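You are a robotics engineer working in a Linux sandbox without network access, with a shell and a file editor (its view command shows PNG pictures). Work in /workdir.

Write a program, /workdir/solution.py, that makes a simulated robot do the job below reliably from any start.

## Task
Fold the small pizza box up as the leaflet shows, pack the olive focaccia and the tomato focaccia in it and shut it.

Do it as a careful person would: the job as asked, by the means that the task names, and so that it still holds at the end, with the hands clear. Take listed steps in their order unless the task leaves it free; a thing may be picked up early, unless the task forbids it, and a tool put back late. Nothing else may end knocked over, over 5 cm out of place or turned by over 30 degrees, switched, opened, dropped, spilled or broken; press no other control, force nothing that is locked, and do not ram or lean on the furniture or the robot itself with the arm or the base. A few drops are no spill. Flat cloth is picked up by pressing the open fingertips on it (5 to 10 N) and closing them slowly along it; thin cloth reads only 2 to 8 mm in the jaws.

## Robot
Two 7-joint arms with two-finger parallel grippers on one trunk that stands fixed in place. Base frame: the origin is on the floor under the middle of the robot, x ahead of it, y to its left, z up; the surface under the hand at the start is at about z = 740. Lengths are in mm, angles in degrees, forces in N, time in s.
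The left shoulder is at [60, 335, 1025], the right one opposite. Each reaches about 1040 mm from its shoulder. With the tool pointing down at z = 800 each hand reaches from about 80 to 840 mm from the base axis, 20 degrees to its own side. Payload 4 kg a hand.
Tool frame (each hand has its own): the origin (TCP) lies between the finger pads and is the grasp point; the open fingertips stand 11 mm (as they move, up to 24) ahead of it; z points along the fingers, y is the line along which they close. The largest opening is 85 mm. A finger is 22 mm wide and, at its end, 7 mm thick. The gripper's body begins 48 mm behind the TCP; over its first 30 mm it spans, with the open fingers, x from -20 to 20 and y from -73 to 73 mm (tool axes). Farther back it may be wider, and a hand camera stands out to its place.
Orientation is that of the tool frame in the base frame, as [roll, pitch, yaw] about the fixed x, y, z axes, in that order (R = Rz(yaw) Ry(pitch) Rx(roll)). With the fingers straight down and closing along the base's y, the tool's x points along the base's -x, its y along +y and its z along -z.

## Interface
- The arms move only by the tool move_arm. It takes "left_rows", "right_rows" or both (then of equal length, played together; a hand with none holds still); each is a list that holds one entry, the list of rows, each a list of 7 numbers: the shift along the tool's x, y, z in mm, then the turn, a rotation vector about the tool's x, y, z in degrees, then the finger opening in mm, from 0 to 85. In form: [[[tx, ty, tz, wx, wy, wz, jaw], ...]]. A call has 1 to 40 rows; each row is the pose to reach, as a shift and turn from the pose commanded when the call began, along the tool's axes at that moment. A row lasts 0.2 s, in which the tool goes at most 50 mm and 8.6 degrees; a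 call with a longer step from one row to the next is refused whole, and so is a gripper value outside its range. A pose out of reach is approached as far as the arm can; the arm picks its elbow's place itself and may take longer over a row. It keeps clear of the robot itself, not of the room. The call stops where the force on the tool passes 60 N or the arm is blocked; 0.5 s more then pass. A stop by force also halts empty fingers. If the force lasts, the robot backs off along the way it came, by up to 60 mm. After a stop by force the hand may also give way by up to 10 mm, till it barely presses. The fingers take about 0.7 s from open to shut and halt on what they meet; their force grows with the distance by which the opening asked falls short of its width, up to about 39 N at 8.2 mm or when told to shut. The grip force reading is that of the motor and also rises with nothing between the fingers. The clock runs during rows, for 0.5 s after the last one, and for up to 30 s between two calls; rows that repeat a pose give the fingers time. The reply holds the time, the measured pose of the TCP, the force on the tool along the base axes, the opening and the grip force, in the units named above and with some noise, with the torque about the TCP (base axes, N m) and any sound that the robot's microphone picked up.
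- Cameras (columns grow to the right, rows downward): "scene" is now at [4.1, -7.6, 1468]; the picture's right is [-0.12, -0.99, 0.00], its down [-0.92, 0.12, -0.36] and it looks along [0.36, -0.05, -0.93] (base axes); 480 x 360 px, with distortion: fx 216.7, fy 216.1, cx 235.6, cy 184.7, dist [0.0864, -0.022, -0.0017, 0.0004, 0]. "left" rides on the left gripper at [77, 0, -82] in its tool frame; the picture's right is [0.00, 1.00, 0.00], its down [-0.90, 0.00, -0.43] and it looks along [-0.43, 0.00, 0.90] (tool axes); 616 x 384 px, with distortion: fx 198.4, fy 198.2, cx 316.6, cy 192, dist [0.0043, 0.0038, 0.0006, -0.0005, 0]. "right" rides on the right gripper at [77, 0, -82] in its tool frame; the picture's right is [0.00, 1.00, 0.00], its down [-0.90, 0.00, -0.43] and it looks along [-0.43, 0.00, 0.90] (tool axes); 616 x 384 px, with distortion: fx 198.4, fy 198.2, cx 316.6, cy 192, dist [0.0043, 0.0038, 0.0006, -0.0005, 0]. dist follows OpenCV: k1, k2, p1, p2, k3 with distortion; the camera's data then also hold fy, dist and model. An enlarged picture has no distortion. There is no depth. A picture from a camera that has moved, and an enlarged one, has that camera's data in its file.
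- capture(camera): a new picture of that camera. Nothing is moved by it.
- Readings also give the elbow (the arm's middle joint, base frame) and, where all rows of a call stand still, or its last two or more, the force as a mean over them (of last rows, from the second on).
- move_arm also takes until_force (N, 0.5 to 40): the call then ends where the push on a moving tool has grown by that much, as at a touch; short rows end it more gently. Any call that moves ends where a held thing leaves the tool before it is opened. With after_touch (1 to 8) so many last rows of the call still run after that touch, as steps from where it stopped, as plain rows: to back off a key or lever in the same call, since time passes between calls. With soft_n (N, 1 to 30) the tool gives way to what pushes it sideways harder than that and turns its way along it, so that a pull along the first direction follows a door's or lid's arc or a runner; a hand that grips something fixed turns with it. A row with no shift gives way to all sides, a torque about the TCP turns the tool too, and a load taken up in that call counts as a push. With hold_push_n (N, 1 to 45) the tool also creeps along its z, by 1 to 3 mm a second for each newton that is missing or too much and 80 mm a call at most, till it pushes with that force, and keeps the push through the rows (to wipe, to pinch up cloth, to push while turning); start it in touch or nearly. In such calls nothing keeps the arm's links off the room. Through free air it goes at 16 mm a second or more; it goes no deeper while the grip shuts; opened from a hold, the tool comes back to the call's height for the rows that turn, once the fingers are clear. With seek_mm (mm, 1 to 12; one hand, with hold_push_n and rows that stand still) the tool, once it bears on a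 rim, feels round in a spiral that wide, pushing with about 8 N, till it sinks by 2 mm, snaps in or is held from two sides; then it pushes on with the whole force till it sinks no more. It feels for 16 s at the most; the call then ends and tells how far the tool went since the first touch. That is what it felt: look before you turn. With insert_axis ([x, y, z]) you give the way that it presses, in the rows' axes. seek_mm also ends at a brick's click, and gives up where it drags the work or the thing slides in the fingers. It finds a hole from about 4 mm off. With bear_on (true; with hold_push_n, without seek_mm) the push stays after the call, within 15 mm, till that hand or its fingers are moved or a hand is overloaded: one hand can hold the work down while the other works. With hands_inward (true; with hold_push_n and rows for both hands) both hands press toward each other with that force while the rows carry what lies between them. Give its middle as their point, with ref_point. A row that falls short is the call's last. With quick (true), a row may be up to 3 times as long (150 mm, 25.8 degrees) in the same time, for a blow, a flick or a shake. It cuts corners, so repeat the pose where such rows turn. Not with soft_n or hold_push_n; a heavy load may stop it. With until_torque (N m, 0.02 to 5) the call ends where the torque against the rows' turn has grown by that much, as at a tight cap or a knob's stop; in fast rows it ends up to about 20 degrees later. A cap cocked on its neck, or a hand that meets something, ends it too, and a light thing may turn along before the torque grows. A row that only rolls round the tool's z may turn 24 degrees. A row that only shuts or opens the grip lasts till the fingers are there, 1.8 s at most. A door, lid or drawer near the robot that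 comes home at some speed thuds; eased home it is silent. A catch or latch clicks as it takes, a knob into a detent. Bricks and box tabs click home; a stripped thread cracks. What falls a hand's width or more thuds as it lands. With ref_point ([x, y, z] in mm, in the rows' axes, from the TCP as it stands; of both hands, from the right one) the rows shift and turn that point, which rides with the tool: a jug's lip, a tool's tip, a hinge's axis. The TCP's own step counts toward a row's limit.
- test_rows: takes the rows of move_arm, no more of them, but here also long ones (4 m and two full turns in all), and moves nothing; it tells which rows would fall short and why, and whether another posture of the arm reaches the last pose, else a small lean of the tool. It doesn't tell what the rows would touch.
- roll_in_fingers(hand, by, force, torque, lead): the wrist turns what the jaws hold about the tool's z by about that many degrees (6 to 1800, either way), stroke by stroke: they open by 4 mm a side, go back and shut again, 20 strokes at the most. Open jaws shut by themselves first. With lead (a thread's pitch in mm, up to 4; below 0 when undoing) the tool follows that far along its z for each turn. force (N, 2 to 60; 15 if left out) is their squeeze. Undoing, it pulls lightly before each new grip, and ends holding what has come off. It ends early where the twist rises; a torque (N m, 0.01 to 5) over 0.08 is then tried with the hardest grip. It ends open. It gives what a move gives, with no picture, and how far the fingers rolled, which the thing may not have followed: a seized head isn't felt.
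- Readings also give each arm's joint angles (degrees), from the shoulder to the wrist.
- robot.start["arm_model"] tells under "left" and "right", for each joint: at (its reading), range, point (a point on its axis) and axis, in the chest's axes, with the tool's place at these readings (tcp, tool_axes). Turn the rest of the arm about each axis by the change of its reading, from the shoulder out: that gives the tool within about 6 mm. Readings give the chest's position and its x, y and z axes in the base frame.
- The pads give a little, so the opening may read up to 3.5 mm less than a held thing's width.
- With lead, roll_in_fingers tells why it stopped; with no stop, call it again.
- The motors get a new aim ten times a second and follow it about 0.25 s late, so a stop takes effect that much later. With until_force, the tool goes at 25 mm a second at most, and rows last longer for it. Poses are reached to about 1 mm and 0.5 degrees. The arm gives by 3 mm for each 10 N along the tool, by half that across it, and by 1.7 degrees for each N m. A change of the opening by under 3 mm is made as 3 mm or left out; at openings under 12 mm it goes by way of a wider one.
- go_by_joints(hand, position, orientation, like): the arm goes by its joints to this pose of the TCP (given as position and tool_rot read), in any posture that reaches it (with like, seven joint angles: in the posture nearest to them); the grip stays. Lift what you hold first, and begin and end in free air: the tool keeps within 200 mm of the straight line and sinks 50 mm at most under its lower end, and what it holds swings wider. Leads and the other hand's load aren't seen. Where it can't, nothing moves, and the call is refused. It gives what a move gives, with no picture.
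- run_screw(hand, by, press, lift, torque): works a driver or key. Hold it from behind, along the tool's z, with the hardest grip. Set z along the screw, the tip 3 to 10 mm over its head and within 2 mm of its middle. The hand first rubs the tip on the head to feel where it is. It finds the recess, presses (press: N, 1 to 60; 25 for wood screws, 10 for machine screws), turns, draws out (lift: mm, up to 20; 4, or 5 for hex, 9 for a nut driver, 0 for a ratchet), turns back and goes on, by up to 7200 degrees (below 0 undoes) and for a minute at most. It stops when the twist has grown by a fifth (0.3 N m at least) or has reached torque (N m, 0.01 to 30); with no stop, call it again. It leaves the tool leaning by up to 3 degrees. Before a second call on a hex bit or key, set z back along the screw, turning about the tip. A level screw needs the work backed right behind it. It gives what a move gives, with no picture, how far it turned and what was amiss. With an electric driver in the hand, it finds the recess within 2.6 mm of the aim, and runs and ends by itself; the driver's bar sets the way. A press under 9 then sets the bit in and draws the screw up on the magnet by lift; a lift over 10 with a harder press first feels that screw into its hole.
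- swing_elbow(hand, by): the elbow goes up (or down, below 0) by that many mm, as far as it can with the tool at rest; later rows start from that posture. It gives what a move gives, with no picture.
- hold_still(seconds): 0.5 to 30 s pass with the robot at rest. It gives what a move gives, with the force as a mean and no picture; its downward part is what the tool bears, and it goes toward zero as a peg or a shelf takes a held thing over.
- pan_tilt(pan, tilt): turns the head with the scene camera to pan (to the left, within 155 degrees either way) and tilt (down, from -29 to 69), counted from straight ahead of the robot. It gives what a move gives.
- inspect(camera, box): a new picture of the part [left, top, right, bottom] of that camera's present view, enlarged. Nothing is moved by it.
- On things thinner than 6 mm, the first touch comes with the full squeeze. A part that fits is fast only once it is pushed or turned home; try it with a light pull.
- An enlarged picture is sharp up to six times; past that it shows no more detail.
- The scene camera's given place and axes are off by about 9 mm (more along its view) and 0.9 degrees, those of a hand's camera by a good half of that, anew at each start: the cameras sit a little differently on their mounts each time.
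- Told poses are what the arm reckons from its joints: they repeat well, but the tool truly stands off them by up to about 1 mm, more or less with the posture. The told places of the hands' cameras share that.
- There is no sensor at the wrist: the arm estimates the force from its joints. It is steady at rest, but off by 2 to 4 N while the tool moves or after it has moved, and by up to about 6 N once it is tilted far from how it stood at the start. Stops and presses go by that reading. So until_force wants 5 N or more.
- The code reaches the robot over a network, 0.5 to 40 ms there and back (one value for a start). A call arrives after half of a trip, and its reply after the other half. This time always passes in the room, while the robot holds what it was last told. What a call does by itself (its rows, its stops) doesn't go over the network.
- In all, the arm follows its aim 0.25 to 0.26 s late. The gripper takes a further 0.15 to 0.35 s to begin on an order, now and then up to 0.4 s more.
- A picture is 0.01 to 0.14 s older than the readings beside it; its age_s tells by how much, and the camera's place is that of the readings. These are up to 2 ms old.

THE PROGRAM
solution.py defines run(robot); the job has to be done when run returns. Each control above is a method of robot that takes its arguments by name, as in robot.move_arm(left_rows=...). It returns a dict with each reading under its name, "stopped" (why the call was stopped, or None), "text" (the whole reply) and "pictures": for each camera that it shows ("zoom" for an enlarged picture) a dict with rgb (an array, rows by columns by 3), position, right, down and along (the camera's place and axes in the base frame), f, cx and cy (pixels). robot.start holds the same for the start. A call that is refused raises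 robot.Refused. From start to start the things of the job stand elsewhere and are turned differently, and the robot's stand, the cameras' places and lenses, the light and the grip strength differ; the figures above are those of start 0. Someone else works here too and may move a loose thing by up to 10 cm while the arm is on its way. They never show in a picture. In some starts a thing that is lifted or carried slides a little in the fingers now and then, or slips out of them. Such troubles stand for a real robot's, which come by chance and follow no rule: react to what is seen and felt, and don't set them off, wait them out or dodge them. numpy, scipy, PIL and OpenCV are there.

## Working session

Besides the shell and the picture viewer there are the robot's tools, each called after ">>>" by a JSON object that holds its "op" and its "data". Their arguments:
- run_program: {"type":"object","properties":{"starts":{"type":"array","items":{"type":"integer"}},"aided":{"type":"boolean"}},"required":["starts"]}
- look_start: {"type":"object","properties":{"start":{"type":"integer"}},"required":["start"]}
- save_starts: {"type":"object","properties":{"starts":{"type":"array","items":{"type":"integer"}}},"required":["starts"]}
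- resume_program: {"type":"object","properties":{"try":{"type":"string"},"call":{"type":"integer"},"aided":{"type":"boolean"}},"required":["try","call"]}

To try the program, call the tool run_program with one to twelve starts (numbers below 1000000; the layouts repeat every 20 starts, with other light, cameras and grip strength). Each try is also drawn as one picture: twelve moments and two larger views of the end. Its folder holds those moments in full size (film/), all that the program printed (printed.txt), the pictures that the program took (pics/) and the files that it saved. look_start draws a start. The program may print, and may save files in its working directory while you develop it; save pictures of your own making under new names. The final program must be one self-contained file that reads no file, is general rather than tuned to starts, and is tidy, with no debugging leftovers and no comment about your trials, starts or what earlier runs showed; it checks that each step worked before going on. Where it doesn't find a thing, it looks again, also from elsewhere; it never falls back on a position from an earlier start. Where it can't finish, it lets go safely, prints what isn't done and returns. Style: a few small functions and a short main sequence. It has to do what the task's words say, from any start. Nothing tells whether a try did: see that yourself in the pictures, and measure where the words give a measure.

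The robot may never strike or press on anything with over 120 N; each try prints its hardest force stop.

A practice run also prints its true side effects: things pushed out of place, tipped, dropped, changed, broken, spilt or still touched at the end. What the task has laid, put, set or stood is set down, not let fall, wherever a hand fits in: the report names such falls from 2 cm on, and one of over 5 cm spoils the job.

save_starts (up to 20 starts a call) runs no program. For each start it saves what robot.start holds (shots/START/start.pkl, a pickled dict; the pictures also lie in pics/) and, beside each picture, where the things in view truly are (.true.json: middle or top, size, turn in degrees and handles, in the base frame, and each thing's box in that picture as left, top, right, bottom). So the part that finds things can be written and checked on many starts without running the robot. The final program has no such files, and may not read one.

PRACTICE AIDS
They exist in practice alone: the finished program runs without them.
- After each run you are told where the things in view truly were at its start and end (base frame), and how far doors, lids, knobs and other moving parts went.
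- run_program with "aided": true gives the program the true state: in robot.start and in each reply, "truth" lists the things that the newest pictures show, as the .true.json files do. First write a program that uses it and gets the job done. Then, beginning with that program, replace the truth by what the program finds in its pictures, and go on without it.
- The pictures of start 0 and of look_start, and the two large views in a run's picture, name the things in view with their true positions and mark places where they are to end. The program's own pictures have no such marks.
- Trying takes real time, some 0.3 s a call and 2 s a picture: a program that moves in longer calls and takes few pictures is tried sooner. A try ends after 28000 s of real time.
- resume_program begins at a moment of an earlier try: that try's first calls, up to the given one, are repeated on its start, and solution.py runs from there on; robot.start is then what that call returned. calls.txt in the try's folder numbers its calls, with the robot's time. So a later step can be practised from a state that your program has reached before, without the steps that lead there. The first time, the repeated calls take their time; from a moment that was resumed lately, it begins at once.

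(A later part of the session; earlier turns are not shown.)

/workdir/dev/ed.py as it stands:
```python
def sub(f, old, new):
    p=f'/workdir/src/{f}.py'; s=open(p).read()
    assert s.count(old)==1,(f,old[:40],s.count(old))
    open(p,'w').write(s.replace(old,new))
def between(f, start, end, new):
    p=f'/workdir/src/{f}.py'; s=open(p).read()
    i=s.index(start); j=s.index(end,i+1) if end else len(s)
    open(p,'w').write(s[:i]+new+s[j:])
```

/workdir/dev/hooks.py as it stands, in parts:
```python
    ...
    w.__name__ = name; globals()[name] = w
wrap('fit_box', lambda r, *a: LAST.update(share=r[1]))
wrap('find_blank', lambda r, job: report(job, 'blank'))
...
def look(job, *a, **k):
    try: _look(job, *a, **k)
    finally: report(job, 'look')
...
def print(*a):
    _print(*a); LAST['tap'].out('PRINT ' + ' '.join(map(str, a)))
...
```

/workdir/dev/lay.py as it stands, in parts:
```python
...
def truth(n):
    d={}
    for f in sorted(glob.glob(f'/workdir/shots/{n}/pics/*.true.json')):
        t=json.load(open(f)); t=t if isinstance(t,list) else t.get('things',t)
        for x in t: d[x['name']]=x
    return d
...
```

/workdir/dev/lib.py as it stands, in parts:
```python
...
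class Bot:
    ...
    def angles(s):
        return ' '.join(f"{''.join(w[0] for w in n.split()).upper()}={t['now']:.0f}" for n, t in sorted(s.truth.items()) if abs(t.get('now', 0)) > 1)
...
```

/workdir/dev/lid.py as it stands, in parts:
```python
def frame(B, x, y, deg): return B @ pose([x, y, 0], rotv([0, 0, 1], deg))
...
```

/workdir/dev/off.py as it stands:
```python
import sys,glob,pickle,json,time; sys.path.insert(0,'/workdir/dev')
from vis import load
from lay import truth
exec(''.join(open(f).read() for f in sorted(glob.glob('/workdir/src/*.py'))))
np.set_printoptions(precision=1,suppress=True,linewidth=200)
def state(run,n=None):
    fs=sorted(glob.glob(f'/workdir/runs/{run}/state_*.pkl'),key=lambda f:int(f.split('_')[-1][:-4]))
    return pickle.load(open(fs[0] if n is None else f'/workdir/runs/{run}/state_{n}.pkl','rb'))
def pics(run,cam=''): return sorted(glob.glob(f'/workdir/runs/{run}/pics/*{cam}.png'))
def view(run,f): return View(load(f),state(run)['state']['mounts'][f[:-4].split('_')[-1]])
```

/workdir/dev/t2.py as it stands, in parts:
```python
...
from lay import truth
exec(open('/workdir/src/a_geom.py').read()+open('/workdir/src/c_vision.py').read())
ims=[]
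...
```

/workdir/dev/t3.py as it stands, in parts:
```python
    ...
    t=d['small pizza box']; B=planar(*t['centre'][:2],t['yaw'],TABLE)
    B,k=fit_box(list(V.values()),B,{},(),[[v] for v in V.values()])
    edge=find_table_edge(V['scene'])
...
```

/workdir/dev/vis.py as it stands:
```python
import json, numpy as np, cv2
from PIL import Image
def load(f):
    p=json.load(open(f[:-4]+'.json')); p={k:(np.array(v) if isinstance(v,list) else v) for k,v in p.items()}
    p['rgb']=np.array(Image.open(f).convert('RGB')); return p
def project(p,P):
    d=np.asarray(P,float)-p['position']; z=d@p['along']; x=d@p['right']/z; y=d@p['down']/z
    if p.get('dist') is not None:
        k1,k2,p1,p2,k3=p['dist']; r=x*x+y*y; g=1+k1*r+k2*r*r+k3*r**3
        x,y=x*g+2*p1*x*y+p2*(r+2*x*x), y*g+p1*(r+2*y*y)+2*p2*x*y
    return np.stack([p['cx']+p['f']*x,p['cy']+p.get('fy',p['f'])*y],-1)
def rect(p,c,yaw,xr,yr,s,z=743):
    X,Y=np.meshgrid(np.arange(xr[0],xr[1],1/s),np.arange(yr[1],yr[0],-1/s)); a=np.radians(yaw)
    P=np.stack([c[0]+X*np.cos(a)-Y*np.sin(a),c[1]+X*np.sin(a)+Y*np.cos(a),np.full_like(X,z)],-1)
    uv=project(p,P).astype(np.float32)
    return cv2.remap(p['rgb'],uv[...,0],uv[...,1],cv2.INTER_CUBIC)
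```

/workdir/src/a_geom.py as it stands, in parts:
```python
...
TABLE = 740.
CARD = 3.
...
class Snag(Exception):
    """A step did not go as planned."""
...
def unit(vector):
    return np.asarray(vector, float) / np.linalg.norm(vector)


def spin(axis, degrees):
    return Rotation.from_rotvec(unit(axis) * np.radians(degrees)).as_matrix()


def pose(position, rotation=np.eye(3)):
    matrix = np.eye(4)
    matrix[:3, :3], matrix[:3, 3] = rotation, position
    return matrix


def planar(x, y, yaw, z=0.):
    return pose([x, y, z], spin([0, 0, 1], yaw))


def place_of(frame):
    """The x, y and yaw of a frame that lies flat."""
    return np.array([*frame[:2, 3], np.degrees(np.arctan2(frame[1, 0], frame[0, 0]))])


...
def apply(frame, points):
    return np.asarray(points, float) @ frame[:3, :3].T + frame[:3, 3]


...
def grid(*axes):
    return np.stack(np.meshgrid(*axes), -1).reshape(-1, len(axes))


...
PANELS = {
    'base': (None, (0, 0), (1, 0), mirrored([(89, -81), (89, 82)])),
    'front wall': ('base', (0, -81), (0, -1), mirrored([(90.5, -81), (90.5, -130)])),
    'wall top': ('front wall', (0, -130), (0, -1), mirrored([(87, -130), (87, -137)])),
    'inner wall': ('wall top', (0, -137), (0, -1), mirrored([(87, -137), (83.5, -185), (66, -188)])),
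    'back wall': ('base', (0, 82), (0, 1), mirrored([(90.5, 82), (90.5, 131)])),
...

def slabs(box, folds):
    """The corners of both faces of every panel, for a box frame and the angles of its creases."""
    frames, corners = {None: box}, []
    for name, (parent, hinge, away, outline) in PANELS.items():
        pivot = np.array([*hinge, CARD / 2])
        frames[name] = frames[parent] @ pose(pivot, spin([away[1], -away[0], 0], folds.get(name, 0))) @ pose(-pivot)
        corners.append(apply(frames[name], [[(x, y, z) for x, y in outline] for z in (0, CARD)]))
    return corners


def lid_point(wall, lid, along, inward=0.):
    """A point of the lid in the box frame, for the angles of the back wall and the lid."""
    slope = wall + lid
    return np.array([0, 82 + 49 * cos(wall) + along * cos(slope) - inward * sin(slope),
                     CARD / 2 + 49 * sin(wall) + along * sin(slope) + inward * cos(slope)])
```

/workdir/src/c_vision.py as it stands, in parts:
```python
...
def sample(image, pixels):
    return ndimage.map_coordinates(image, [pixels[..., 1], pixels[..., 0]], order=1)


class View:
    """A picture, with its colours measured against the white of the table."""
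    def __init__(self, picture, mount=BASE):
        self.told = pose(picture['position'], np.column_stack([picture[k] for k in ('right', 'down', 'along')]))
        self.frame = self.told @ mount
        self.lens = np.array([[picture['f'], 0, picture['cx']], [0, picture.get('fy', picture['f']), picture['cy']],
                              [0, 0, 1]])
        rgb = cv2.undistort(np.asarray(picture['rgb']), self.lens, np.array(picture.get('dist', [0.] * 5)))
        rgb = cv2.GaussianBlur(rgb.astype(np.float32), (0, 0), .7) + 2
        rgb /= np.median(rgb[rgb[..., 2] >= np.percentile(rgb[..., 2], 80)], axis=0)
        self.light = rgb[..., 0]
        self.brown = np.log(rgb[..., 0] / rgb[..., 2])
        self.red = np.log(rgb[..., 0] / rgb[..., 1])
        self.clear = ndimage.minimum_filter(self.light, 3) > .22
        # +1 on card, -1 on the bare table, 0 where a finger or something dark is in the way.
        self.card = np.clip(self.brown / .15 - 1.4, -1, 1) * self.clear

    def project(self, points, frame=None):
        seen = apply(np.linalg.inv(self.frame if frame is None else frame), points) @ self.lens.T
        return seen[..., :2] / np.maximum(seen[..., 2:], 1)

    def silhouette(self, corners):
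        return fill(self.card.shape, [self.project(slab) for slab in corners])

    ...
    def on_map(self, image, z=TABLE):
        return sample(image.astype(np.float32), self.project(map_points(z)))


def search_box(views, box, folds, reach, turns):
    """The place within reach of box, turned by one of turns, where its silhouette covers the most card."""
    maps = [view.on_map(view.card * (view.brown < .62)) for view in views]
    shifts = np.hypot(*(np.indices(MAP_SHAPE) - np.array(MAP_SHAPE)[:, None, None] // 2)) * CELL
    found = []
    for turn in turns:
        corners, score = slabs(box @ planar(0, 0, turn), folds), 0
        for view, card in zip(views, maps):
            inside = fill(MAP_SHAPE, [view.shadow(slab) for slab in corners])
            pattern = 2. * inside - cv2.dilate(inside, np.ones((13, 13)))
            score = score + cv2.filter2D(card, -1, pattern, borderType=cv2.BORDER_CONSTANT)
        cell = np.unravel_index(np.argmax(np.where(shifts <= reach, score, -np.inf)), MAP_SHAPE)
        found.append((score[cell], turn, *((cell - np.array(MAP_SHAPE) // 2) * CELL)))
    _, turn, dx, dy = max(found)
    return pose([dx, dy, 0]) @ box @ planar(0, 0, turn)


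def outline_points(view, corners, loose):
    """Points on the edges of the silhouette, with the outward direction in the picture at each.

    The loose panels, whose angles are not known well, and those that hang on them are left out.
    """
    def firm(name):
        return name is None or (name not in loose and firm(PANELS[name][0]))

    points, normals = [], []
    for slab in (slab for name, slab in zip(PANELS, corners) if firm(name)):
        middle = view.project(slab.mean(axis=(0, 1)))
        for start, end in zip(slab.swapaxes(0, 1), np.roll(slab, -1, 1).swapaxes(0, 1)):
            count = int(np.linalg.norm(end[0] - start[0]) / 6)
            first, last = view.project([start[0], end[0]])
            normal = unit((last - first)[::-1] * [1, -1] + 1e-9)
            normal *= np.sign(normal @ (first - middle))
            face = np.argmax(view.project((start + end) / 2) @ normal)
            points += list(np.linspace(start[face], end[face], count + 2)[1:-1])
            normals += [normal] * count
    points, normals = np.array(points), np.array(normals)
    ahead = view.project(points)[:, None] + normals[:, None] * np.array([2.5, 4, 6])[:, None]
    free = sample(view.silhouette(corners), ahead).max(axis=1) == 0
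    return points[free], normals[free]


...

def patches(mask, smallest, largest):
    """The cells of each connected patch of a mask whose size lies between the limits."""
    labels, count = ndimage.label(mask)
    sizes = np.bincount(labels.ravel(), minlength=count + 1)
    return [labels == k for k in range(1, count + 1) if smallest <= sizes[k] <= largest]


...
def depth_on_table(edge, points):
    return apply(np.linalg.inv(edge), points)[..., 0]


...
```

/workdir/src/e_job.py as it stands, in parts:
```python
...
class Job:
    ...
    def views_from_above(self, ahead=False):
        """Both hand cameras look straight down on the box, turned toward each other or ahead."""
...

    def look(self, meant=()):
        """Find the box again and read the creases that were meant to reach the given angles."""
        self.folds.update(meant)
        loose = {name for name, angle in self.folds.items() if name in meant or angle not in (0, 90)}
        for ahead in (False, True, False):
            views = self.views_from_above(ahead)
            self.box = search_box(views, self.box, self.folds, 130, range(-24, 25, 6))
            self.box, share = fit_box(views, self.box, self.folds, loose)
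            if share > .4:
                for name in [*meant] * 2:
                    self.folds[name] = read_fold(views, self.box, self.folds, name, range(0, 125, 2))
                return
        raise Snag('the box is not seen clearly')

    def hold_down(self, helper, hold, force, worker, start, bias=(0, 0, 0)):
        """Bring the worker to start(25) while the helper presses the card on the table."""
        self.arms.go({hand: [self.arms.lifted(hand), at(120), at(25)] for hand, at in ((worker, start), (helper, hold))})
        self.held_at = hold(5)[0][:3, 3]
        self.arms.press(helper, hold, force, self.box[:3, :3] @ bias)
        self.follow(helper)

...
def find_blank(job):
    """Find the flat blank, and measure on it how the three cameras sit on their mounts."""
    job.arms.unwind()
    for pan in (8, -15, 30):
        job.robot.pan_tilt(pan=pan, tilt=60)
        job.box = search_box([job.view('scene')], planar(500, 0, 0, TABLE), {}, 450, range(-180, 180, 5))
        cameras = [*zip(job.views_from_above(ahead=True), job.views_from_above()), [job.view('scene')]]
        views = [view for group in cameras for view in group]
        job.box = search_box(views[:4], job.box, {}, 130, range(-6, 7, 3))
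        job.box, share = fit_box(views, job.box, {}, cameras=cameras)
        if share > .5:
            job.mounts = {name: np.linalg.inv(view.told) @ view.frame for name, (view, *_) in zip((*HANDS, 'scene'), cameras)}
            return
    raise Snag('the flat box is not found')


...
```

View /tmp/m.png

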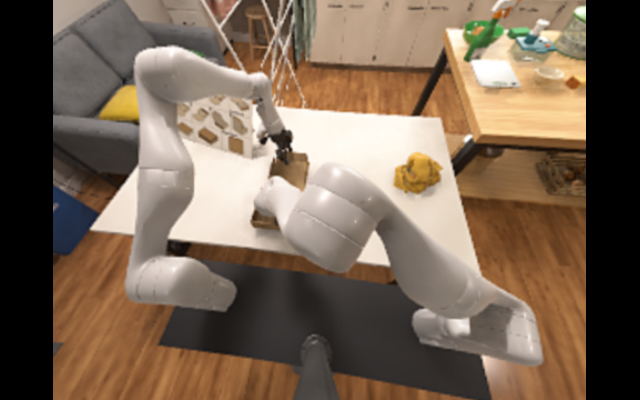

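```bash
cd /workdir && cat > dev/looks.py <<'E'
# offline set of looks: list of dicts(run,n,step,files,before(state),after(state),true box,true folds)
import re,os
def short(n): return ''.join(w[0] for w in n.split()).upper()
NAMES={short(n):n for n in PANELS if n!='base'}
def looks(run):
    lefts=[f for f in pics(run,'left')][3:]
    pairs=[(f,f'{os.path.dirname(f)}/{int(os.path.basename(f).split("_")[0])+1:03d}_right.png') for f in lefts]
    out=[]; true={}; step=''; prev=None; k=0; nview=0; tb=None
    for l in open(f'/workdir/runs/{run}/log.txt'):
        w=l.split()
        if len(w)<2: continue
        if w[1]=='##': step=' '.join(w[2:]); continue
        if w[1]=='==':
            n=int(w[0])
            if w[2]=='look':
                st=state(run,n)['state']; e=re.search(r'err=\[(.*?)\]',l)
                e=np.array(e[1].split(','),float) if e else np.zeros(3)
                T=st['box']@np.linalg.inv(planar(*e))
                out.append(dict(run=run,n=n,step=step,files=pairs[k],before=state(run,prev)['state'],after=st,box=T,folds=dict(true),views=nview))
                k+=max(1,nview//2)
            prev=n; nview=0; continue
        if w[1].startswith('spread'): nview+=1
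        for a,v in re.findall(r' ([A-Z]+)=(-?\d+)(?= |$)',l.rstrip()):
            if a in NAMES: true[NAMES[a]]=int(v)
    return out
E
cat > /tmp/a.py <<'E'
exec(open('/workdir/dev/off.py').read()); exec(open('/workdir/dev/looks.py').read())
for r in ['047_start15','047_start6']:
    L=looks(r); print(len(L),len(pics(r,'left')))
    for d in L: print(d['n'],d['step'],d['views'],d['files'][0][-12:],end='; ')
    print()
E
python3 /tmp/a.py; head -12 runs/047_start15/calls.txt | cut -c1-100
```

```text
20 23
24  2 028_left.png; 44 fold_side (-1,) 2 054_left.png; 64 fold_side (1,) 2 080_left.png; 81 fold_side (1,) 2 101_left.png; 98 fold_ears (-1,) 2 121_left.png; 115 fold_ears (1,) 2 141_left.png; 133 curl_front () 2 161_left.png; 167 fold_front () 2 198_left.png; 177 fold_front () 2 208_left.png; 197 fold_wing (-1,) 2 230_left.png; 217 fold_wing (1,) 2 252_left.png; 235 fold_flap () 2 272_left.png; 256 raise_back () 2 294_left.png; 273 raise_back () 2 313_left.png; 293 pack 2 334_left.png; 313 pack 2 354_left.png; 336 shut () 2 379_left.png; 347 shut () 2 390_left.png; 369 shut () 2 413_left.png; 380 shut () 2 425_left.png; 
20 23
24  2 028_left.png; 44 fold_side (-1,) 2 054_left.png; 64 fold_side (1,) 2 080_left.png; 81 fold_ears (-1,) 2 101_left.png; 98 fold_ears (1,) 2 122_left.png; 115 fold_ears (1,) 2 142_left.png; 133 curl_front () 2 162_left.png; 167 fold_front () 2 199_left.png; 177 fold_front () 2 209_left.png; 197 fold_wing (-1,) 2 231_left.png; 217 fold_wing (1,) 2 253_left.png; 235 fold_flap () 2 273_left.png; 256 raise_back () 2 295_left.png; 273 raise_back () 2 314_left.png; 293 pack 2 334_left.png; 313 pack 2 354_left.png; 346 shut () 2 389_left.png; 377 shut () 2 422_left.png; 408 shut () 2 454_left.png; 439 shut () 2 486_left.png; 
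1 9.7 s go_by_joints
2 16.4 s go_by_joints
3 17.5 s pan_tilt
4 17.6 s capture
5 20.4 s move_arm
6 21.6 s go_by_joints
7 23.0 s go_by_joints
8 23.0 s capture
9 23.1 s capture
10 26.6 s move_arm
11 28.0 s go_by_joints
12 29.4 s go_by_joints
```

```bash
cd /workdir && python3 - <<'E'
from PIL import Image
fs=['runs/047_start15/pics/379_left.png','runs/047_start15/pics/380_right.png','runs/047_start6/pics/389_left.png','runs/047_start6/pics/390_right.png','runs/047_start13/pics/'+sorted(f for f in __import__('os').listdir('runs/047_start13/pics') if f.endswith('left.png'))[17],'runs/047_start15/pics/273_right.png']
W=Image.new('RGB',(1232,1152))
for k,f in enumerate(fs): W.paste(Image.open(f),((k%2)*616,(k//2)*384))
W.save('/tmp/m.png')
E
```

```text
(no output)
```

View /tmp/m.png

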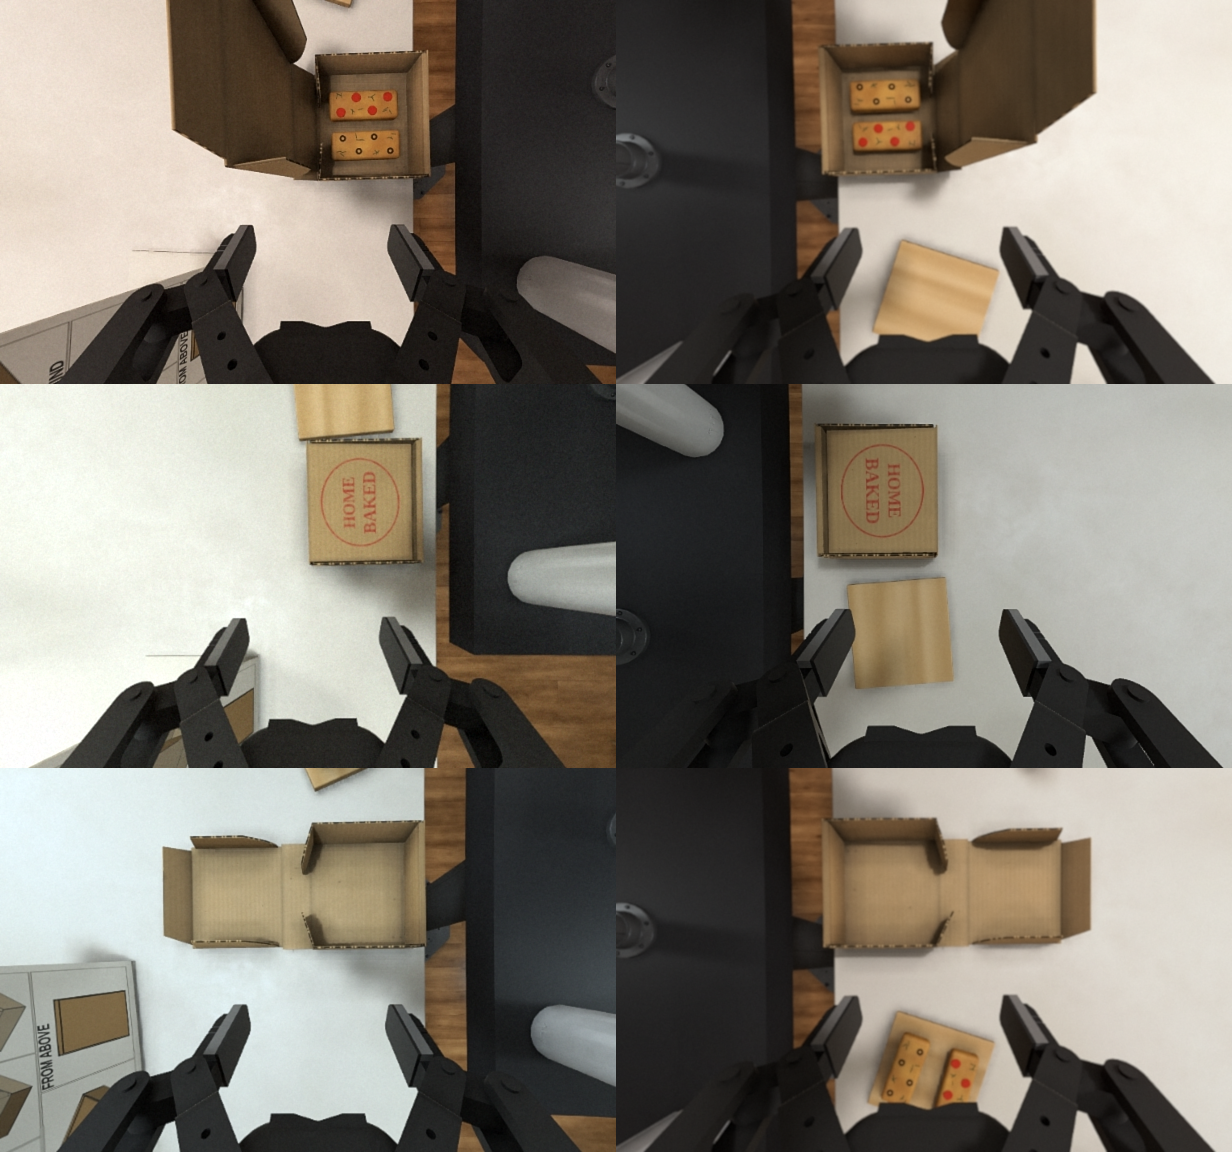

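```bash
cd /workdir && cat > /tmp/a.py <<'E'
exec(open('/workdir/dev/off.py').read()); exec(open('/workdir/dev/looks.py').read())
np.set_printoptions(precision=2)
for r in ['047_start15','047_start13','047_start0','047_start9','047_start16','047_start6','047_start7','045_start3']:
    L=looks(r); fl=[];cd=[];al=[]
    for d in L[3:15]:
        edge=state(r,d['n'])['room']['edge']
        for f in d['files']:
            v=view(r,f); sil=v.silhouette(slabs(d['box'],d['folds']))
            vv,uu=np.indices(sil.shape); ray=np.dstack([uu,vv,np.ones_like(uu)])@np.linalg.inv(v.lens).T@v.frame[:3,:3].T
            P=v.frame[:3,3]+ray*(TABLE-v.frame[2,3])/ray[...,2:]
            dep=depth_on_table(edge,P); ok=vv<200
            F=np.dstack([v.brown,v.light,v.red/np.maximum(v.brown,.1)])
            ins=cv2.erode(sil,np.ones((7,7)))>0; outs=cv2.dilate(sil,np.ones((9,9)))==0
            fl.append(F[(dep<-12)&outs&ok&(v.brown>.3)&(v.light>.12)]); cd.append(F[(dep<25)&ins]); al.append(F[ins])
    for n,a in (('floor',fl),('card@edge',cd)):
        a=np.concatenate(a)
        if len(a): print(r[4:],n,len(a),*[np.percentile(a[:,k],[2,20,50,80,98]) for k in range(3)])
E
python3 /tmp/a.py
```

```text
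start15 floor 89038 [0.39 0.71 0.83 0.89 0.99] [0.15 0.36 0.42 0.5  0.57] [0.42 0.43 0.45 0.47 0.57]
start15 card@edge 34596 [0.47 0.53 0.58 0.6  0.66] [0.29 0.47 0.58 0.66 0.69] [0.37 0.38 0.4  0.41 0.43]
start13 floor 87474 [0.36 0.63 0.79 0.85 0.93] [0.17 0.41 0.46 0.52 0.6 ] [0.4  0.42 0.44 0.47 0.55]
start13 card@edge 8609 [0.46 0.51 0.55 0.57 0.59] [0.34 0.55 0.64 0.68 0.7 ] [0.3  0.35 0.37 0.39 0.41]
start0 floor 7052 [0.32 0.48 0.63 0.72 0.81] [0.12 0.19 0.34 0.49 0.59] [0.43 0.44 0.47 0.53 0.63]
start0 card@edge 71 [0.3  0.36 0.38 0.39 0.39] [0.52 0.68 0.7  0.72 0.73] [0.35 0.36 0.37 0.38 0.4 ]
start9 floor 109066 [0.34 0.62 0.78 0.87 0.97] [0.19 0.42 0.47 0.52 0.57] [0.41 0.43 0.44 0.48 0.58]
start9 card@edge 20819 [0.41 0.43 0.44 0.46 0.51] [0.49 0.62 0.7  0.71 0.74] [0.34 0.35 0.36 0.38 0.4 ]Traceback (most recent call last):
  File "/tmp/a.py", line 4, in <module>
    L=looks(r); fl=[];cd=[];al=[]
  File "<string>", line 19, in looks
IndexError: list index out of range
```

```bash
cd /workdir && cat dev/lay.py | head -30; cat > /tmp/a.py <<'E'
exec(open('/workdir/dev/off.py').read())
np.set_printoptions(precision=2)
for n in range(20):
    s=pickle.load(open(f'/workdir/shots/{n}/start.pkl','rb')); d=truth(n); out=f'{n:2d}'
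    t=d['small pizza box']; B=planar(*t['centre'][:2],t['yaw'],TABLE)
    for c,p in s['pictures'].items():
        v=View(p); ins=(cv2.erode(v.silhouette(slabs(B,{})),np.ones((9,9)))>0)&v.clear&(v.brown>.2)
        out+=f' |{c[0]} card {np.median(v.brown[ins]):.2f} {np.median(v.red[ins]):.2f} {np.median(v.light[ins]):.2f}' if ins.sum()>200 else f' |{c[0]} card    -    -    -'
        if c!='left':
            f=[t for k,t in d.items() if 'olive' in k]
            if f:
                px=v.project(apply(planar(*f[0]['centre'][:2],f[0]['yaw'],768),grid(np.arange(-12,13,4),np.arange(-12,13,4),[0])))
                out+=f' foc {np.median(sample(v.brown,px)):.2f} {np.median(sample(v.light,px)):.2f}'
    print(out)
E
python3 /tmp/a.py 2>&1 | tail -22
```

```text
import json,glob,numpy as np,cv2
def truth(n):
    d={}
    for f in sorted(glob.glob(f'/workdir/shots/{n}/pics/*.true.json')):
        t=json.load(open(f)); t=t if isinstance(t,list) else t.get('things',t)
        for x in t: d[x['name']]=x
    return d
HALF=[(0,-185),(33,-185),(33,-188),(66,-188),(66,-185),(83.5,-185),(87,-137.5),(127.5,-137.5),(136.5,-118),(138.5,-78),(138.5,78.5),(136,114),(126,134.5),(88,134.5),(91,138),(98.5,142),(109.5,153),(117.5,165),(125.3,182),(125.3,261),(85,277),(79.5,284),(67.5,324.5),(0,324.5)]
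OUT=np.array(HALF+[(-x,y) for x,y in HALF[::-1]],float)
def place(P,c,yaw):
    a=np.radians(yaw); return np.array(P)@np.array([[np.cos(a),np.sin(a)],[-np.sin(a),np.cos(a)]])+c[:2]
def rect(t): w,h=np.array(t['size'][:2])/2; return place([(-w,-h),(w,-h),(w,h),(-w,h)],np.array(t['centre']),t['yaw'])
if __name__=='__main__':
    o=np.full((4*250,5*300,3),255,np.uint8)
    for n in range(20):
        d=truth(n); ox,oy=n%5*300,n//5*250
        px=lambda P:np.int32(np.c_[ox+170-P[:,1]*.24,oy+270-P[:,0]*.24])
        b=d['small pizza box']; cv2.polylines(o,[px(place(OUT,np.array(b['centre']),b['yaw']))],True,(30,90,160))
        for k,c in (('focaccia board',(0,140,0)),('pizza box leaflet',(0,0,255)),('small yellow t-shirt',(0,200,200))):
            if k in d and 'size' in d[k]: cv2.polylines(o,[px(rect(d[k]))],True,c)
        for x in (300,500,700,900): cv2.line(o,*px(np.array([[x,10.],[x,-10]])),(0,0,0))
        cv2.putText(o,str(n),(ox+5,oy+240),0,.6,(0,0,0)); cv2.rectangle(o,(ox,oy),(ox+300,oy+250),(200,200,200))
        l=d.get('pizza box leaflet'); print(n,l and (l['centre'],l['size'],l['yaw'],l['tilt']),[k for k in d if 'pizza' not in k and 'foca' not in k])
    cv2.imwrite('/tmp/m.png',o)
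 0 |s card 0.36 0.14 0.86 foc 0.81 0.85 |r card 0.37 0.14 0.80 foc 0.85 0.82 |l card 0.38 0.14 0.83
 1 |s card 0.38 0.13 0.85 foc 0.81 0.89 |r card 0.40 0.14 0.80 foc 0.77 0.90 |l card 0.39 0.14 0.81
 2 |s card 0.39 0.14 0.85 foc 0.82 0.87 |r card 0.40 0.15 0.83 foc 0.86 0.86 |l card 0.40 0.14 0.76
 3 |s card 0.39 0.14 0.83 foc 0.80 0.88 |r card 0.41 0.15 0.79 foc 0.93 0.84 |l card 0.42 0.15 0.78
 4 |s card 0.37 0.14 0.91 foc 0.69 0.95 |r card 0.41 0.15 0.79 foc 0.82 0.88 |l card 0.41 0.15 0.80
 5 |s card 0.35 0.12 0.88 foc 0.78 0.82 |r card 0.51 0.21 0.91 foc 0.86 0.98 |l card 0.41 0.15 0.79
 6 |s card 0.37 0.13 0.92 foc 0.73 0.96 |r card 0.40 0.14 0.82 foc 0.80 0.86 |l card 0.39 0.14 0.83
 7 |s card 0.40 0.15 0.89 foc 0.73 0.95 |r card 0.44 0.18 0.81 foc 0.83 0.86 |l card 0.43 0.17 0.81
 8 |s card 0.37 0.13 0.87 foc 0.78 0.91 |r card 0.39 0.14 0.83 foc 0.79 0.87 |l card 0.40 0.14 0.82
 9 |s card 0.36 0.13 0.89 foc 0.73 0.88 |r card 0.39 0.14 0.82 foc 0.75 0.91 |l card 0.40 0.14 0.81
10 |s card 0.43 0.15 1.00 foc 0.79 0.99 |r card 0.38 0.14 0.79 foc 0.78 0.86 |l card 0.39 0.14 0.82
11 |s card 0.36 0.13 0.89 foc 0.72 0.87 |r card 0.40 0.15 0.89 foc 0.85 0.84 |l card 0.39 0.14 0.81
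12 |s card 0.37 0.13 0.87 foc 0.79 0.92 |r card 0.38 0.14 0.83 foc 0.77 0.89 |l card 0.39 0.14 0.78
13 |s card 0.39 0.14 0.81 foc 0.79 0.89 |r card 0.40 0.15 0.79 foc 0.89 0.84 |l card 0.40 0.14 0.78
14 |s card 0.40 0.15 0.84 foc 0.36 0.97 |r card 0.51 0.18 1.00 foc 0.72 1.00 |l card 0.40 0.15 0.81
15 |s card 0.39 0.14 0.87 foc 0.84 0.78 |r card 0.41 0.15 0.83 foc 0.88 0.84 |l card 0.41 0.15 0.80
16 |s card 0.36 0.13 0.91 foc 0.73 0.95 |r card 0.39 0.14 0.84 foc 0.79 0.89 |l card 0.40 0.14 0.82
17 |s card 0.40 0.14 0.85 foc 0.80 0.91 |r card 0.39 0.14 0.84 foc 0.81 0.86 |l card 0.40 0.14 0.82
18 |s card 0.35 0.12 0.85 foc 0.77 0.77 |r card 0.38 0.14 0.77 foc 0.87 0.81 |l card 0.37 0.13 0.80
19 |s card 0.34 0.12 0.95 foc 0.79 0.87 |r card 0.39 0.14 0.80 foc 0.84 0.82 |l card 0.40 0.14 0.81
```

```bash
cd /workdir && python3 - <<'E'
s=open('dev/looks.py').read()
s=s.replace('''    lefts=[f for f in pics(run,'left')][3:]
    pairs=[(f,f'{os.path.dirname(f)}/{int(os.path.basename(f).split("_")[0])+1:03d}_right.png') for f in lefts]
''','''    caps=[int(l.split()[0]) for l in open(f'/workdir/runs/{run}/calls.txt') if l.split()[-1]=='capture']
    shot=dict(zip(caps,[f for f in pics(run) if not os.path.basename(f).startswith('000')]))
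''').replace("files=pairs[k]","files=(shot[n-1],shot[n])")
open('dev/looks.py','w').write(s)
exec(open('dev/ed.py').read())
between('a_geom','def slabs(box, folds):','def lid_point','''def panel_frames(box, folds):
    """What carries each panel from its place in the flat blank, for a box frame and the angles of the creases."""
    frames = {}
    for name, (parent, hinge, away, _) in PANELS.items():
        pivot, turn = np.array([*hinge, CARD / 2]), spin([away[1], -away[0], 0], folds.get(name, 0))
        frames[name] = frames.get(parent, box) @ pose(pivot - turn @ pivot, turn)
    return np.array(list(frames.values()))


def slabs(box, folds):
    """The corners of both faces of every panel."""
    return [apply(frame, [[(x, y, z) for x, y in outline] for z in (0, CARD)])
            for frame, (*_, outline) in zip(panel_frames(box, folds), PANELS.values())]


''')
sub('c_vision','''        self.card = np.clip(self.brown / .15 - 1.4, -1, 1) * self.clear
''','''        self.card = np.clip(self.brown / .15 - 1.4, -1, 1) * self.clear
        # The board and the floor are brown too, so brown tells most where it borders on the table.
        bordering = ndimage.minimum_filter(self.card, 13) < -.5
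        self.evidence = self.card * np.where(bordering, 1, .15) * (self.brown < .66)
''')
sub('c_vision','''    maps = [view.on_map(view.card * (view.brown < .62)) for view in views]''','''    maps = [view.on_map(view.card * (view.brown < .62)) for view in views]''')
between('c_vision','def outline_points','def patches','''def outline_points(view, corners):
    """Points on the edges of the silhouette, with the panel and the outward direction in the picture at each."""
    points, panels, normals = [], [], []
    for panel, slab in enumerate(corners):
        middle = view.project(slab.mean(axis=(0, 1)))
        for start, end in zip(slab.swapaxes(0, 1), np.roll(slab, -1, 1).swapaxes(0, 1)):
            count = int(np.linalg.norm(end[0] - start[0]) / 6)
            first, last = view.project([start[0], end[0]])
            normal = unit((last - first)[::-1] * [1, -1] + 1e-9)
            normal *= np.sign(normal @ (first - middle))
            face = np.argmax(view.project((start + end) / 2) @ normal)
            points += list(np.linspace(start[face], end[face], count + 2)[1:-1])
            panels += [panel] * count
            normals += [normal] * count
    points, panels, normals = map(np.array, (points, panels, normals))
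    ahead = view.project(points)[:, None] + normals[:, None] * np.array([2.5, 4, 6])[:, None]
    free = sample(view.silhouette(corners), ahead).max(axis=1) == 0
    return points[free], panels[free], normals[free]


def find_edges(view, corners, reach):
    """Outline points, their panels and normals, and the pixels within reach where the card really ends."""
    points, panels, normals = outline_points(view, corners)
    offsets = np.arange(-reach - 3, reach + 3.1, .5)
    lines = view.project(points)[:, None] + normals[:, None] * offsets[:, None]
    brown = sample(np.minimum(view.brown, .45), lines)
    drop = -ndimage.gaussian_filter1d(brown, 2, order=1)
    rows, peak = np.arange(len(points)), 6 + np.argmax(drop[:, 6:-6], axis=1)
    before, at, after = (drop[rows, peak + k] for k in (-1, 0, 1))
    exact = offsets[peak] + .25 * (before - after) / np.minimum(before - 2 * at + after, -1e-6)
    clear = sample(view.clear.astype(np.float32), lines)
    good = ((brown[rows, peak - 6] > .28) & (brown[rows, peak + 6] < .2) & (at >= np.maximum(before, after))
            & (clear[rows, peak - 6] * clear[rows, peak + 6] > .99))
    return [part[good] for part in (points, panels, normals, view.project(points) + normals * exact[:, None])]


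def nudge(values):
    return pose(values[:3], Rotation.from_rotvec(values[3:], degrees=True).as_matrix())


def fit_box(views, box, folds, loose=(), cameras=()):
    """Refine the box frame and the loose creases on the edges; returns them and the share of the outline that agrees.

    cameras lists groups of views taken by one camera, whose seat on its mount is then fitted as well.
    """
    softness = np.array([20] * 3 + [4] * len(loose) + [7, 7, 7, 1, 1, 1] * len(cameras))

    def changed(values):
        shift, bends, seats = np.split(values, [3, 3 + len(loose)])
        seats = {view: view.told @ nudge(seat) for seat, group in zip(seats.reshape(-1, 6), cameras) for view in group}
        return (box @ planar(*shift), {**folds, **{name: folds[name] + bend for name, bend in zip(loose, bends)}},
                [seats.get(view, view.frame) for view in views])

    def misses(values):
        *shape, frames = changed(values)
        moves = panel_frames(*shape) @ np.linalg.inv(panel_frames(box, folds))
        gaps = [values / softness]
        for view, frame, (points, panels, normals, pixels) in zip(views, frames, edges):
            moved = np.einsum('nij,nj->ni', moves[panels, :3, :3], points) + moves[panels, :3, 3]
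            gaps.append(np.sum((view.project(moved, frame) - pixels) * normals, axis=1))
        return np.concatenate(gaps)

    for reach in (12, 6, 3):
        edges = [find_edges(view, slabs(box, folds), reach) for view in views]
        fit = least_squares(misses, np.zeros(len(softness)), loss='cauchy', f_scale=reach / 4, ftol=1e-4)
        box, folds, frames = changed(fit.x)
        for view, frame in zip(views, frames):
            view.frame = frame
    expected = sum(len(outline_points(view, slabs(box, folds))[0]) for view in views)
    return box, folds, np.sum(abs(fit.fun[len(softness):]) < 1.5) / expected


def read_folds(views, box, assumed, names):
    """Turn the named creases one by one to where the silhouette fits best; returns how well, the box and the folds."""
    def score(folds):
        corners = slabs(box, folds)
        return (sum(np.sum(view.evidence * view.silhouette(corners)) for view in views)
                - sum(abs(folds[name] - assumed[name]) for name in names))

    folds = assumed
    for name in [*names] * min(len(names), 2):
        folds = max([folds] + [{**folds, name: angle} for angle in range(0, 125, 5)], key=score)
    return score(folds), box, folds


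def explain(views, box, folds, meant):
    """The box frame and folds that the pictures show, be it that a step has done what it meant or nothing."""
    guesses = [read_folds(views, place, assumed, meant)
               for assumed in ({**folds, **meant}, {**dict.fromkeys(meant, 0), **folds})[:1 + bool(meant)]
               for place in (box, search_box(views, box, assumed, 130, range(-24, 25, 6)))]
    _, box, folds = max(guesses, key=lambda guess: guess[0])
    return fit_box(views, box, folds, [name for name, angle in folds.items() if name in meant or angle != 90])


''')
between('e_job','    def look(self, meant=()):','    def hold_down','''    def look(self, meant=()):
        """Find the box again and read the creases that were meant to reach the given angles."""
        for ahead in (False, True, False):
            box, folds, share = explain(self.views_from_above(ahead), self.box, self.folds, dict(meant))
            if share > .3:
                self.box, self.folds = box, folds
                return
        raise Snag('the box is not seen clearly')

''')
sub('e_job','job.box, share = fit_box(views, job.box, {}, cameras=cameras)','job.box, _, share = fit_box(views, job.box, {}, cameras=cameras)')
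E
sed -i 's/LAST.update(share=r\[1\])/LAST.update(share=r[2])/' dev/hooks.py; sed -i 's/B,k=fit_box/B,_,k=fit_box/' dev/t3.py
cat > dev/t4.py <<'E'
exec(open('/workdir/dev/off.py').read()); exec(open('/workdir/dev/looks.py').read())
def meant_of(d):
    st=d['step']; side='left' if '-1' in st else 'right'; F=dict(d['before']['folds'])
    if 'fold_side' in st: m={f'{side} side':86}
    elif 'fold_ears' in st: m={f'{side} side':82,f'{side} front ear':74,f'{side} back ear':74}
    elif 'curl' in st: m={'inner wall':90}
    elif 'fold_front' in st: m={'front wall':90,'left side':90,'right side':90}; F.update(dict.fromkeys(('wall top','inner wall','left front ear','right front ear'),90))
    elif 'wing' in st: m={f'{side} lid wing':100}
    elif 'flap' in st: m={'lid flap':58}
    elif 'raise' in st:
        m={'back wall':42,'lid':10,'lid flap':44} if d['folds'].get('back wall',0)>10 else {}
        F.update({'left back ear':95,'right back ear':95})
    elif 'shut' in st: m={'back wall':90,'lid':92,'lid flap':88}
    else: m={}
    if any(k in st for k in('wing','flap','raise','shut','pack')): F.update(dict.fromkeys(('front wall','left side','right side'),90))
    return F,m
for r in sys.argv[1:]:
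    L=looks(r); prev=None; line=r[4:]
    for d in L:
        F,m=meant_of(d); t0=time.time(); B=d['before']['box']
        if prev and 'shut' in d['step']: B=prev[0]; F.update({k:prev[1][k] for k in m})
        if np.linalg.norm(B[:2,3]-d['box'][:2,3])>40 and 'shut' not in d['step']: B=d['box']@planar(8,-9,4); m={}
        V=[view(r,f) for f in d['files']]
        b,f,share=explain(V,B,F,m); prev=b,f
        e=place_of(np.linalg.inv(d['box'])@b); e0=place_of(np.linalg.inv(d['box'])@d['after']['box'])
        line+=f"\n {d['n']} {d['step'][:9]} {e[0]:.1f},{e[1]:.1f},{e[2]:.1f} (y{e0[1]:.0f}) {share:.2f} "+' '.join(f"{short(k)}={v:.0f}/{d['folds'].get(k,0)}" for k,v in f.items() if abs(v-d['folds'].get(k,0))>(2.5 if k in m else 12))+f' {time.time()-t0:.0f}s'
    print(line,flush=True)
E
(python3 dev/t4.py 047_start15 047_start6 > /tmp/o1 2>&1 & python3 dev/t4.py 047_start13 047_start9 > /tmp/o2 2>&1; wait); cat /tmp/o1 /tmp/o2
```

```text
start15
 24  -1.6,1.3,-0.3 (y1) 0.96  0s
 44 fold_side -1.6,1.1,-0.3 (y1) 0.84  0s
 64 fold_side -4.3,0.9,-0.8 (y1) 0.77 RS=65/70 0s
 81 fold_side -1.6,0.7,-0.3 (y1) 0.74  0s
 98 fold_ears -1.2,0.5,-0.3 (y0) 0.86 LFE=70/74 LBE=78/73 1s
 115 fold_ears -1.2,0.5,0.5 (y1) 0.93  1s
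 133 curl_fron -0.6,0.2,0.4 (y0) 0.97 IW=85/79 1s
 167 fold_fron -1.0,0.8,0.4 (y1) 0.96  1s
 177 fold_fron -1.3,1.2,0.2 (y1) 0.73  0s
 197 fold_wing -1.2,1.3,0.1 (y1) 0.74  0s
 217 fold_wing -1.6,0.5,0.0 (y0) 0.75  0s
 235 fold_flap -1.4,1.1,0.3 (y-4) 0.74  0s
 256 raise_bac -1.3,0.4,0.3 (y-1) 0.70  0s
 273 raise_bac -1.1,0.1,-0.6 (y-0) 0.62 LF=41/47 BW=35/40 L=9/2 1s
 293 pack -1.3,1.4,-0.6 (y0) 0.59  0s
 313 pack -1.1,1.0,-0.6 (y0) 0.60  0s
 336 shut () -1.6,1.5,-0.1 (y-5) 0.45 LLW=124/99 L=29/32 1s
 347 shut () -1.1,0.6,-0.1 (y1) 0.48  1s
 369 shut () -0.5,3.4,-0.1 (y-12) 0.45 BW=49/46 L=30/33 1s
 380 shut () -0.3,3.2,-0.1 (y-6) 0.45 BW=50/46 L=29/33 1s
start6
 24  -0.8,0.9,-0.0 (y1) 0.99  0s
 44 fold_side -1.3,0.2,0.0 (y0) 0.87  0s
 64 fold_side -0.3,0.6,0.3 (y1) 0.80  0s
 81 fold_ears -0.6,0.8,0.5 (y1) 0.89 LFE=69/73 1s
 98 fold_ears -1.0,0.8,0.4 (y1) 0.96 RBE=14/-17 1s
 115 fold_ears -0.0,0.8,0.4 (y1) 0.93 RBE=78/74 1s
 133 curl_fron 1.0,0.9,0.7 (y1) 0.84 IW=83/10 0s
 167 fold_fron 0.7,0.5,-0.0 (y1) 0.95  1s
 177 fold_fron -0.7,0.5,-0.2 (y-1) 0.96  0s
 197 fold_wing -0.2,-0.9,-0.3 (y-1) 0.96  0s
 217 fold_wing -0.2,-1.3,-0.0 (y-2) 0.96  0s
 235 fold_flap 0.0,-1.1,0.1 (y-1) 0.96 LF=48/56 0s
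 256 raise_bac -0.2,-1.1,0.2 (y-1) 0.89  0s
 273 raise_bac -0.1,-1.8,0.5 (y-2) 0.81 BW=34/41 L=11/4 LF=39/46 1s
 293 pack -0.2,-1.8,0.4 (y-2) 0.80  0s
 313 pack -0.1,-1.7,0.4 (y-2) 0.81  0s
 346 shut () -0.6,-1.8,-0.1 (y-2) 0.86 LF=56/85 L=90/95 1s
 377 shut () -0.5,-1.0,-0.1 (y-1) 0.90 LF=88/83 L=145/95 1s
 408 shut () 0.3,-1.3,0.1 (y-1) 0.94 LF=88/83 L=143/95 1s
 439 shut () 0.2,-1.2,0.5 (y-1) 0.80 L=146/95 LF=88/83 1s
start13
 24  -0.9,-0.2,-0.4 (y-0) 0.70  0s
 32  -0.6,0.2,0.0 (y0) 0.67  0s
 40  -0.2,-0.4,0.0 (y-0) 0.80  0s
 48  0.4,-0.3,-0.3 (y-0) 0.97  0s
 56  -0.5,-0.3,0.0 (y-0) 0.96  0s
 76 fold_side -0.1,-0.6,0.1 (y-1) 0.84  0s
 96 fold_side 0.7,-0.2,0.4 (y-0) 0.78  0s
 113 fold_ears 0.8,0.3,0.4 (y0) 0.84 LFE=66/73 LBE=77/73 1s
 130 fold_ears -0.4,-0.0,0.2 (y0) 0.98 RFE=71/74 RBE=77/73 1s
 148 curl_fron 0.4,-0.4,0.2 (y-0) 1.00 IW=82/79 0s
 182 fold_fron 0.7,-0.2,0.4 (y-0) 0.99 FW=86/90 1s
 192 fold_fron 0.4,-0.1,0.4 (y-0) 0.81  0s
 212 fold_wing -0.5,-0.1,0.1 (y-0) 0.78  0s
 232 fold_wing -0.5,0.1,0.2 (y0) 0.80  0s
 250 fold_flap -0.1,0.1,-0.5 (y-5) 0.78  0s
 271 raise_bac -0.2,-1.4,-0.4 (y-2) 0.75  0s
 288 raise_bac 0.4,-2.1,-0.1 (y-3) 0.64 LF=41/46 BW=35/41 L=12/7 1s
 308 pack 0.3,-1.7,-0.2 (y-2) 0.64  0s
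 328 pack 0.3,-2.1,-0.1 (y-3) 0.65  0s
 361 shut () -0.4,-2.1,-0.1 (y164) 0.57 L=31/28 1s
start9
 24  0.2,-0.5,-0.3 (y-0) 0.89  0s
 32  0.2,-0.9,-0.4 (y-1) 0.91  0s
 52 fold_side 0.2,0.3,-0.3 (y0) 0.83  0s
 69 fold_side -0.1,-0.5,-0.3 (y-0) 0.80  0s
 89 fold_side -0.3,-0.5,-0.1 (y-0) 0.74  0s
 106 fold_ears 0.8,-0.6,0.1 (y-1) 0.79  1s
 123 fold_ears 0.1,0.2,0.0 (y0) 0.85 RBE=78/75 1s
 137 curl_fron 0.0,0.0,-0.0 (y0) 0.85  0s
 152 curl_fron 0.6,-0.4,-0.0 (y-0) 0.84  0s
 167 curl_fron -0.0,-0.3,-0.0 (y-0) 0.84  1s
 182 curl_fron 0.4,0.2,-0.0 (y0) 0.80  1s
```

```bash
cd /workdir && python3 - <<'E'
exec(open('dev/ed.py').read())
sub('c_vision','''            gaps.append(np.sum((view.project(moved, frame) - pixels) * normals, axis=1))
''','''            gap = np.sum((view.project(moved, frame) - pixels) * normals, axis=1)
            gaps.append(np.sign(gap) * np.sqrt(np.log1p((4 * gap / reach) ** 2)) * reach / 4)
''')
sub('c_vision',"fit = least_squares(misses, np.zeros(len(softness)), loss='cauchy', f_scale=reach / 4, ftol=1e-4)","fit = least_squares(misses, np.zeros(len(softness)), x_scale=softness)")
sub('c_vision',"np.sum(abs(fit.fun[len(softness):]) < 1.5) / expected","np.sum(abs(fit.fun[len(softness):]) < 1) / expected")
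sub('c_vision',"[4] * len(loose)","[2] * len(loose)")
E
(python3 dev/t4.py 047_start15 047_start6 047_start0 047_start7 > /tmp/o1 2>&1 & python3 dev/t4.py 047_start13 047_start9 047_start16 045_start3 045_start7 > /tmp/o2 2>&1; wait); cat /tmp/o1 /tmp/o2 | python3 -c "
import sys,re,numpy as np
E=[]
for l in sys.stdin:
    m=re.search(r'(-?[\d.]+),(-?[\d.]+),(-?[\d.]+) \(y.*?\) ([\d.]+)',l)
    if not m: print(l.rstrip()); continue
    e=np.array(m.groups(),float); E.append(e)
    big=any(abs(int(a)-int(b))>6 for a,b in re.findall(r'=(-?\d+)/(-?\d+)',l))
    if abs(e[:2]).max()>2.2 or e[3]<.55 or big: print(l.rstrip())
print(np.sqrt(np.mean(np.array(E)**2,0)))"
```

```text
start15
 64 fold_side -4.3,0.9,-0.8 (y1) 0.77 RS=65/70 1s
 273 raise_bac -1.1,-0.1,-0.6 (y-0) 0.62 LF=41/47 BW=35/40 L=9/2 1s
 336 shut () -1.7,-17.9,-0.1 (y-5) 0.39 LF=-16/-3 BW=19/45 L=56/32 1s
 347 shut () -1.1,-1.2,-0.1 (y1) 0.46 BW=42/45 L=35/32 LF=-10/-3 1s
 369 shut () -0.6,-0.6,-0.2 (y-12) 0.45  1s
 380 shut () -0.3,2.5,-0.1 (y-6) 0.46 BW=49/46 L=30/33 1s
start6
 98 fold_ears -1.0,0.8,0.4 (y1) 0.97 RBE=14/-17 1s
 133 curl_fron 0.8,0.9,0.7 (y1) 0.87 IW=83/10 1s
 235 fold_flap 0.0,-1.0,0.1 (y-1) 0.96 LF=49/56 1s
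 346 shut () -0.5,-1.8,-0.1 (y-2) 0.94 LF=47/85 1s
 439 shut () 0.3,-1.2,0.4 (y-1) 0.83 L=103/95 LF=88/83 1s
start0
 158 fold_fron 0.8,-1.8,0.1 (y1) 0.77 WT=90/36 FW=31/51 1s
 259 fold_flap 0.5,-1.4,-0.5 (y-2) 0.97 LF=46/56 1s
 297 raise_bac 0.7,-1.4,-0.4 (y-2) 0.82 BW=34/40 L=11/6 LF=39/46 1s
 361 shut () 0.5,-1.2,0.2 (y-1) 0.58 LF=12/23 BW=35/46 L=48/33 1s
 388 shut () 0.1,27.0,-0.1 (y28) 0.48 LF=88/10 BW=81/48 L=93/34 1s
start7
 122 curl_fron 0.1,1.6,0.3 (y2) 1.00 IW=86/79 1s
start13
 113 fold_ears 0.8,0.3,0.4 (y0) 0.87 LFE=66/73 LBE=78/73 1s
 361 shut () -0.4,-1.6,-0.1 (y164) 0.55 BW=43/37 L=18/28 LF=19/7 1s
start9
 182 curl_fron 0.7,0.2,0.0 (y0) 0.76 IW=15/0 1s
Traceback (most recent call last):
  File "/workdir/dev/t4.py", line 18, in <module>
    L=looks(r); prev=None; line=r[4:]
  File "<string>", line 19, in looks
KeyError: 393
[0.83913702 3.30768117 0.33646329 0.8508187 ]
```

```bash
cd /workdir && cat > /tmp/a.py <<'E'
exec(open('/workdir/dev/off.py').read()); exec(open('/workdir/dev/looks.py').read())
rows=[]
for r,n in (('047_start0',388),('047_start15',64)):
    d=[d for d in looks(r) if d['n']==n][0]; row=[]
    for f in d['files']:
        v=view(r,f); sil=v.silhouette(slabs(d['box'],d['folds'])); ins=cv2.erode(sil,np.ones((5,5)))>0
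        print(np.round(np.percentile(v.brown[ins],[5,25,50,75,95])*100),np.round(100*np.percentile(v.light[ins],[5,25,50,75,95])), 'fingers',np.round(100*np.percentile(v.brown[350:,270:360],[50,99])),np.round(100*np.percentile(v.light[350:,270:360],[50,99])))
        im=np.uint8(np.dstack([np.clip(v.evidence*120+128,0,255)]*3)); cs,_=cv2.findContours(sil,0,1); cv2.drawContours(im,cs,-1,(0,0,255))
        row.append(np.vstack([cv2.imread(f)[:260],im[:260]]))
    rows.append(np.hstack(row))
cv2.imwrite('/tmp/m.png',np.vstack(rows))
E
python3 /tmp/a.py
```

```text
[ -3.  41.  48.  72. 102.] [13. 21. 33. 62. 76.] fingers [ 1. 96.] [12. 67.]
[ -2.  16.  47.  66. 100.] [17. 24. 28. 45. 78.] fingers [-1.  1.] [27. 29.]
[40. 42. 43. 45. 51.] [54. 69. 78. 82. 85.] fingers [13. 22.] [15. 17.]
[43. 45. 46. 48. 64.] [48. 71. 82. 87. 90.] fingers [ 7. 11.] [21. 22.]
```

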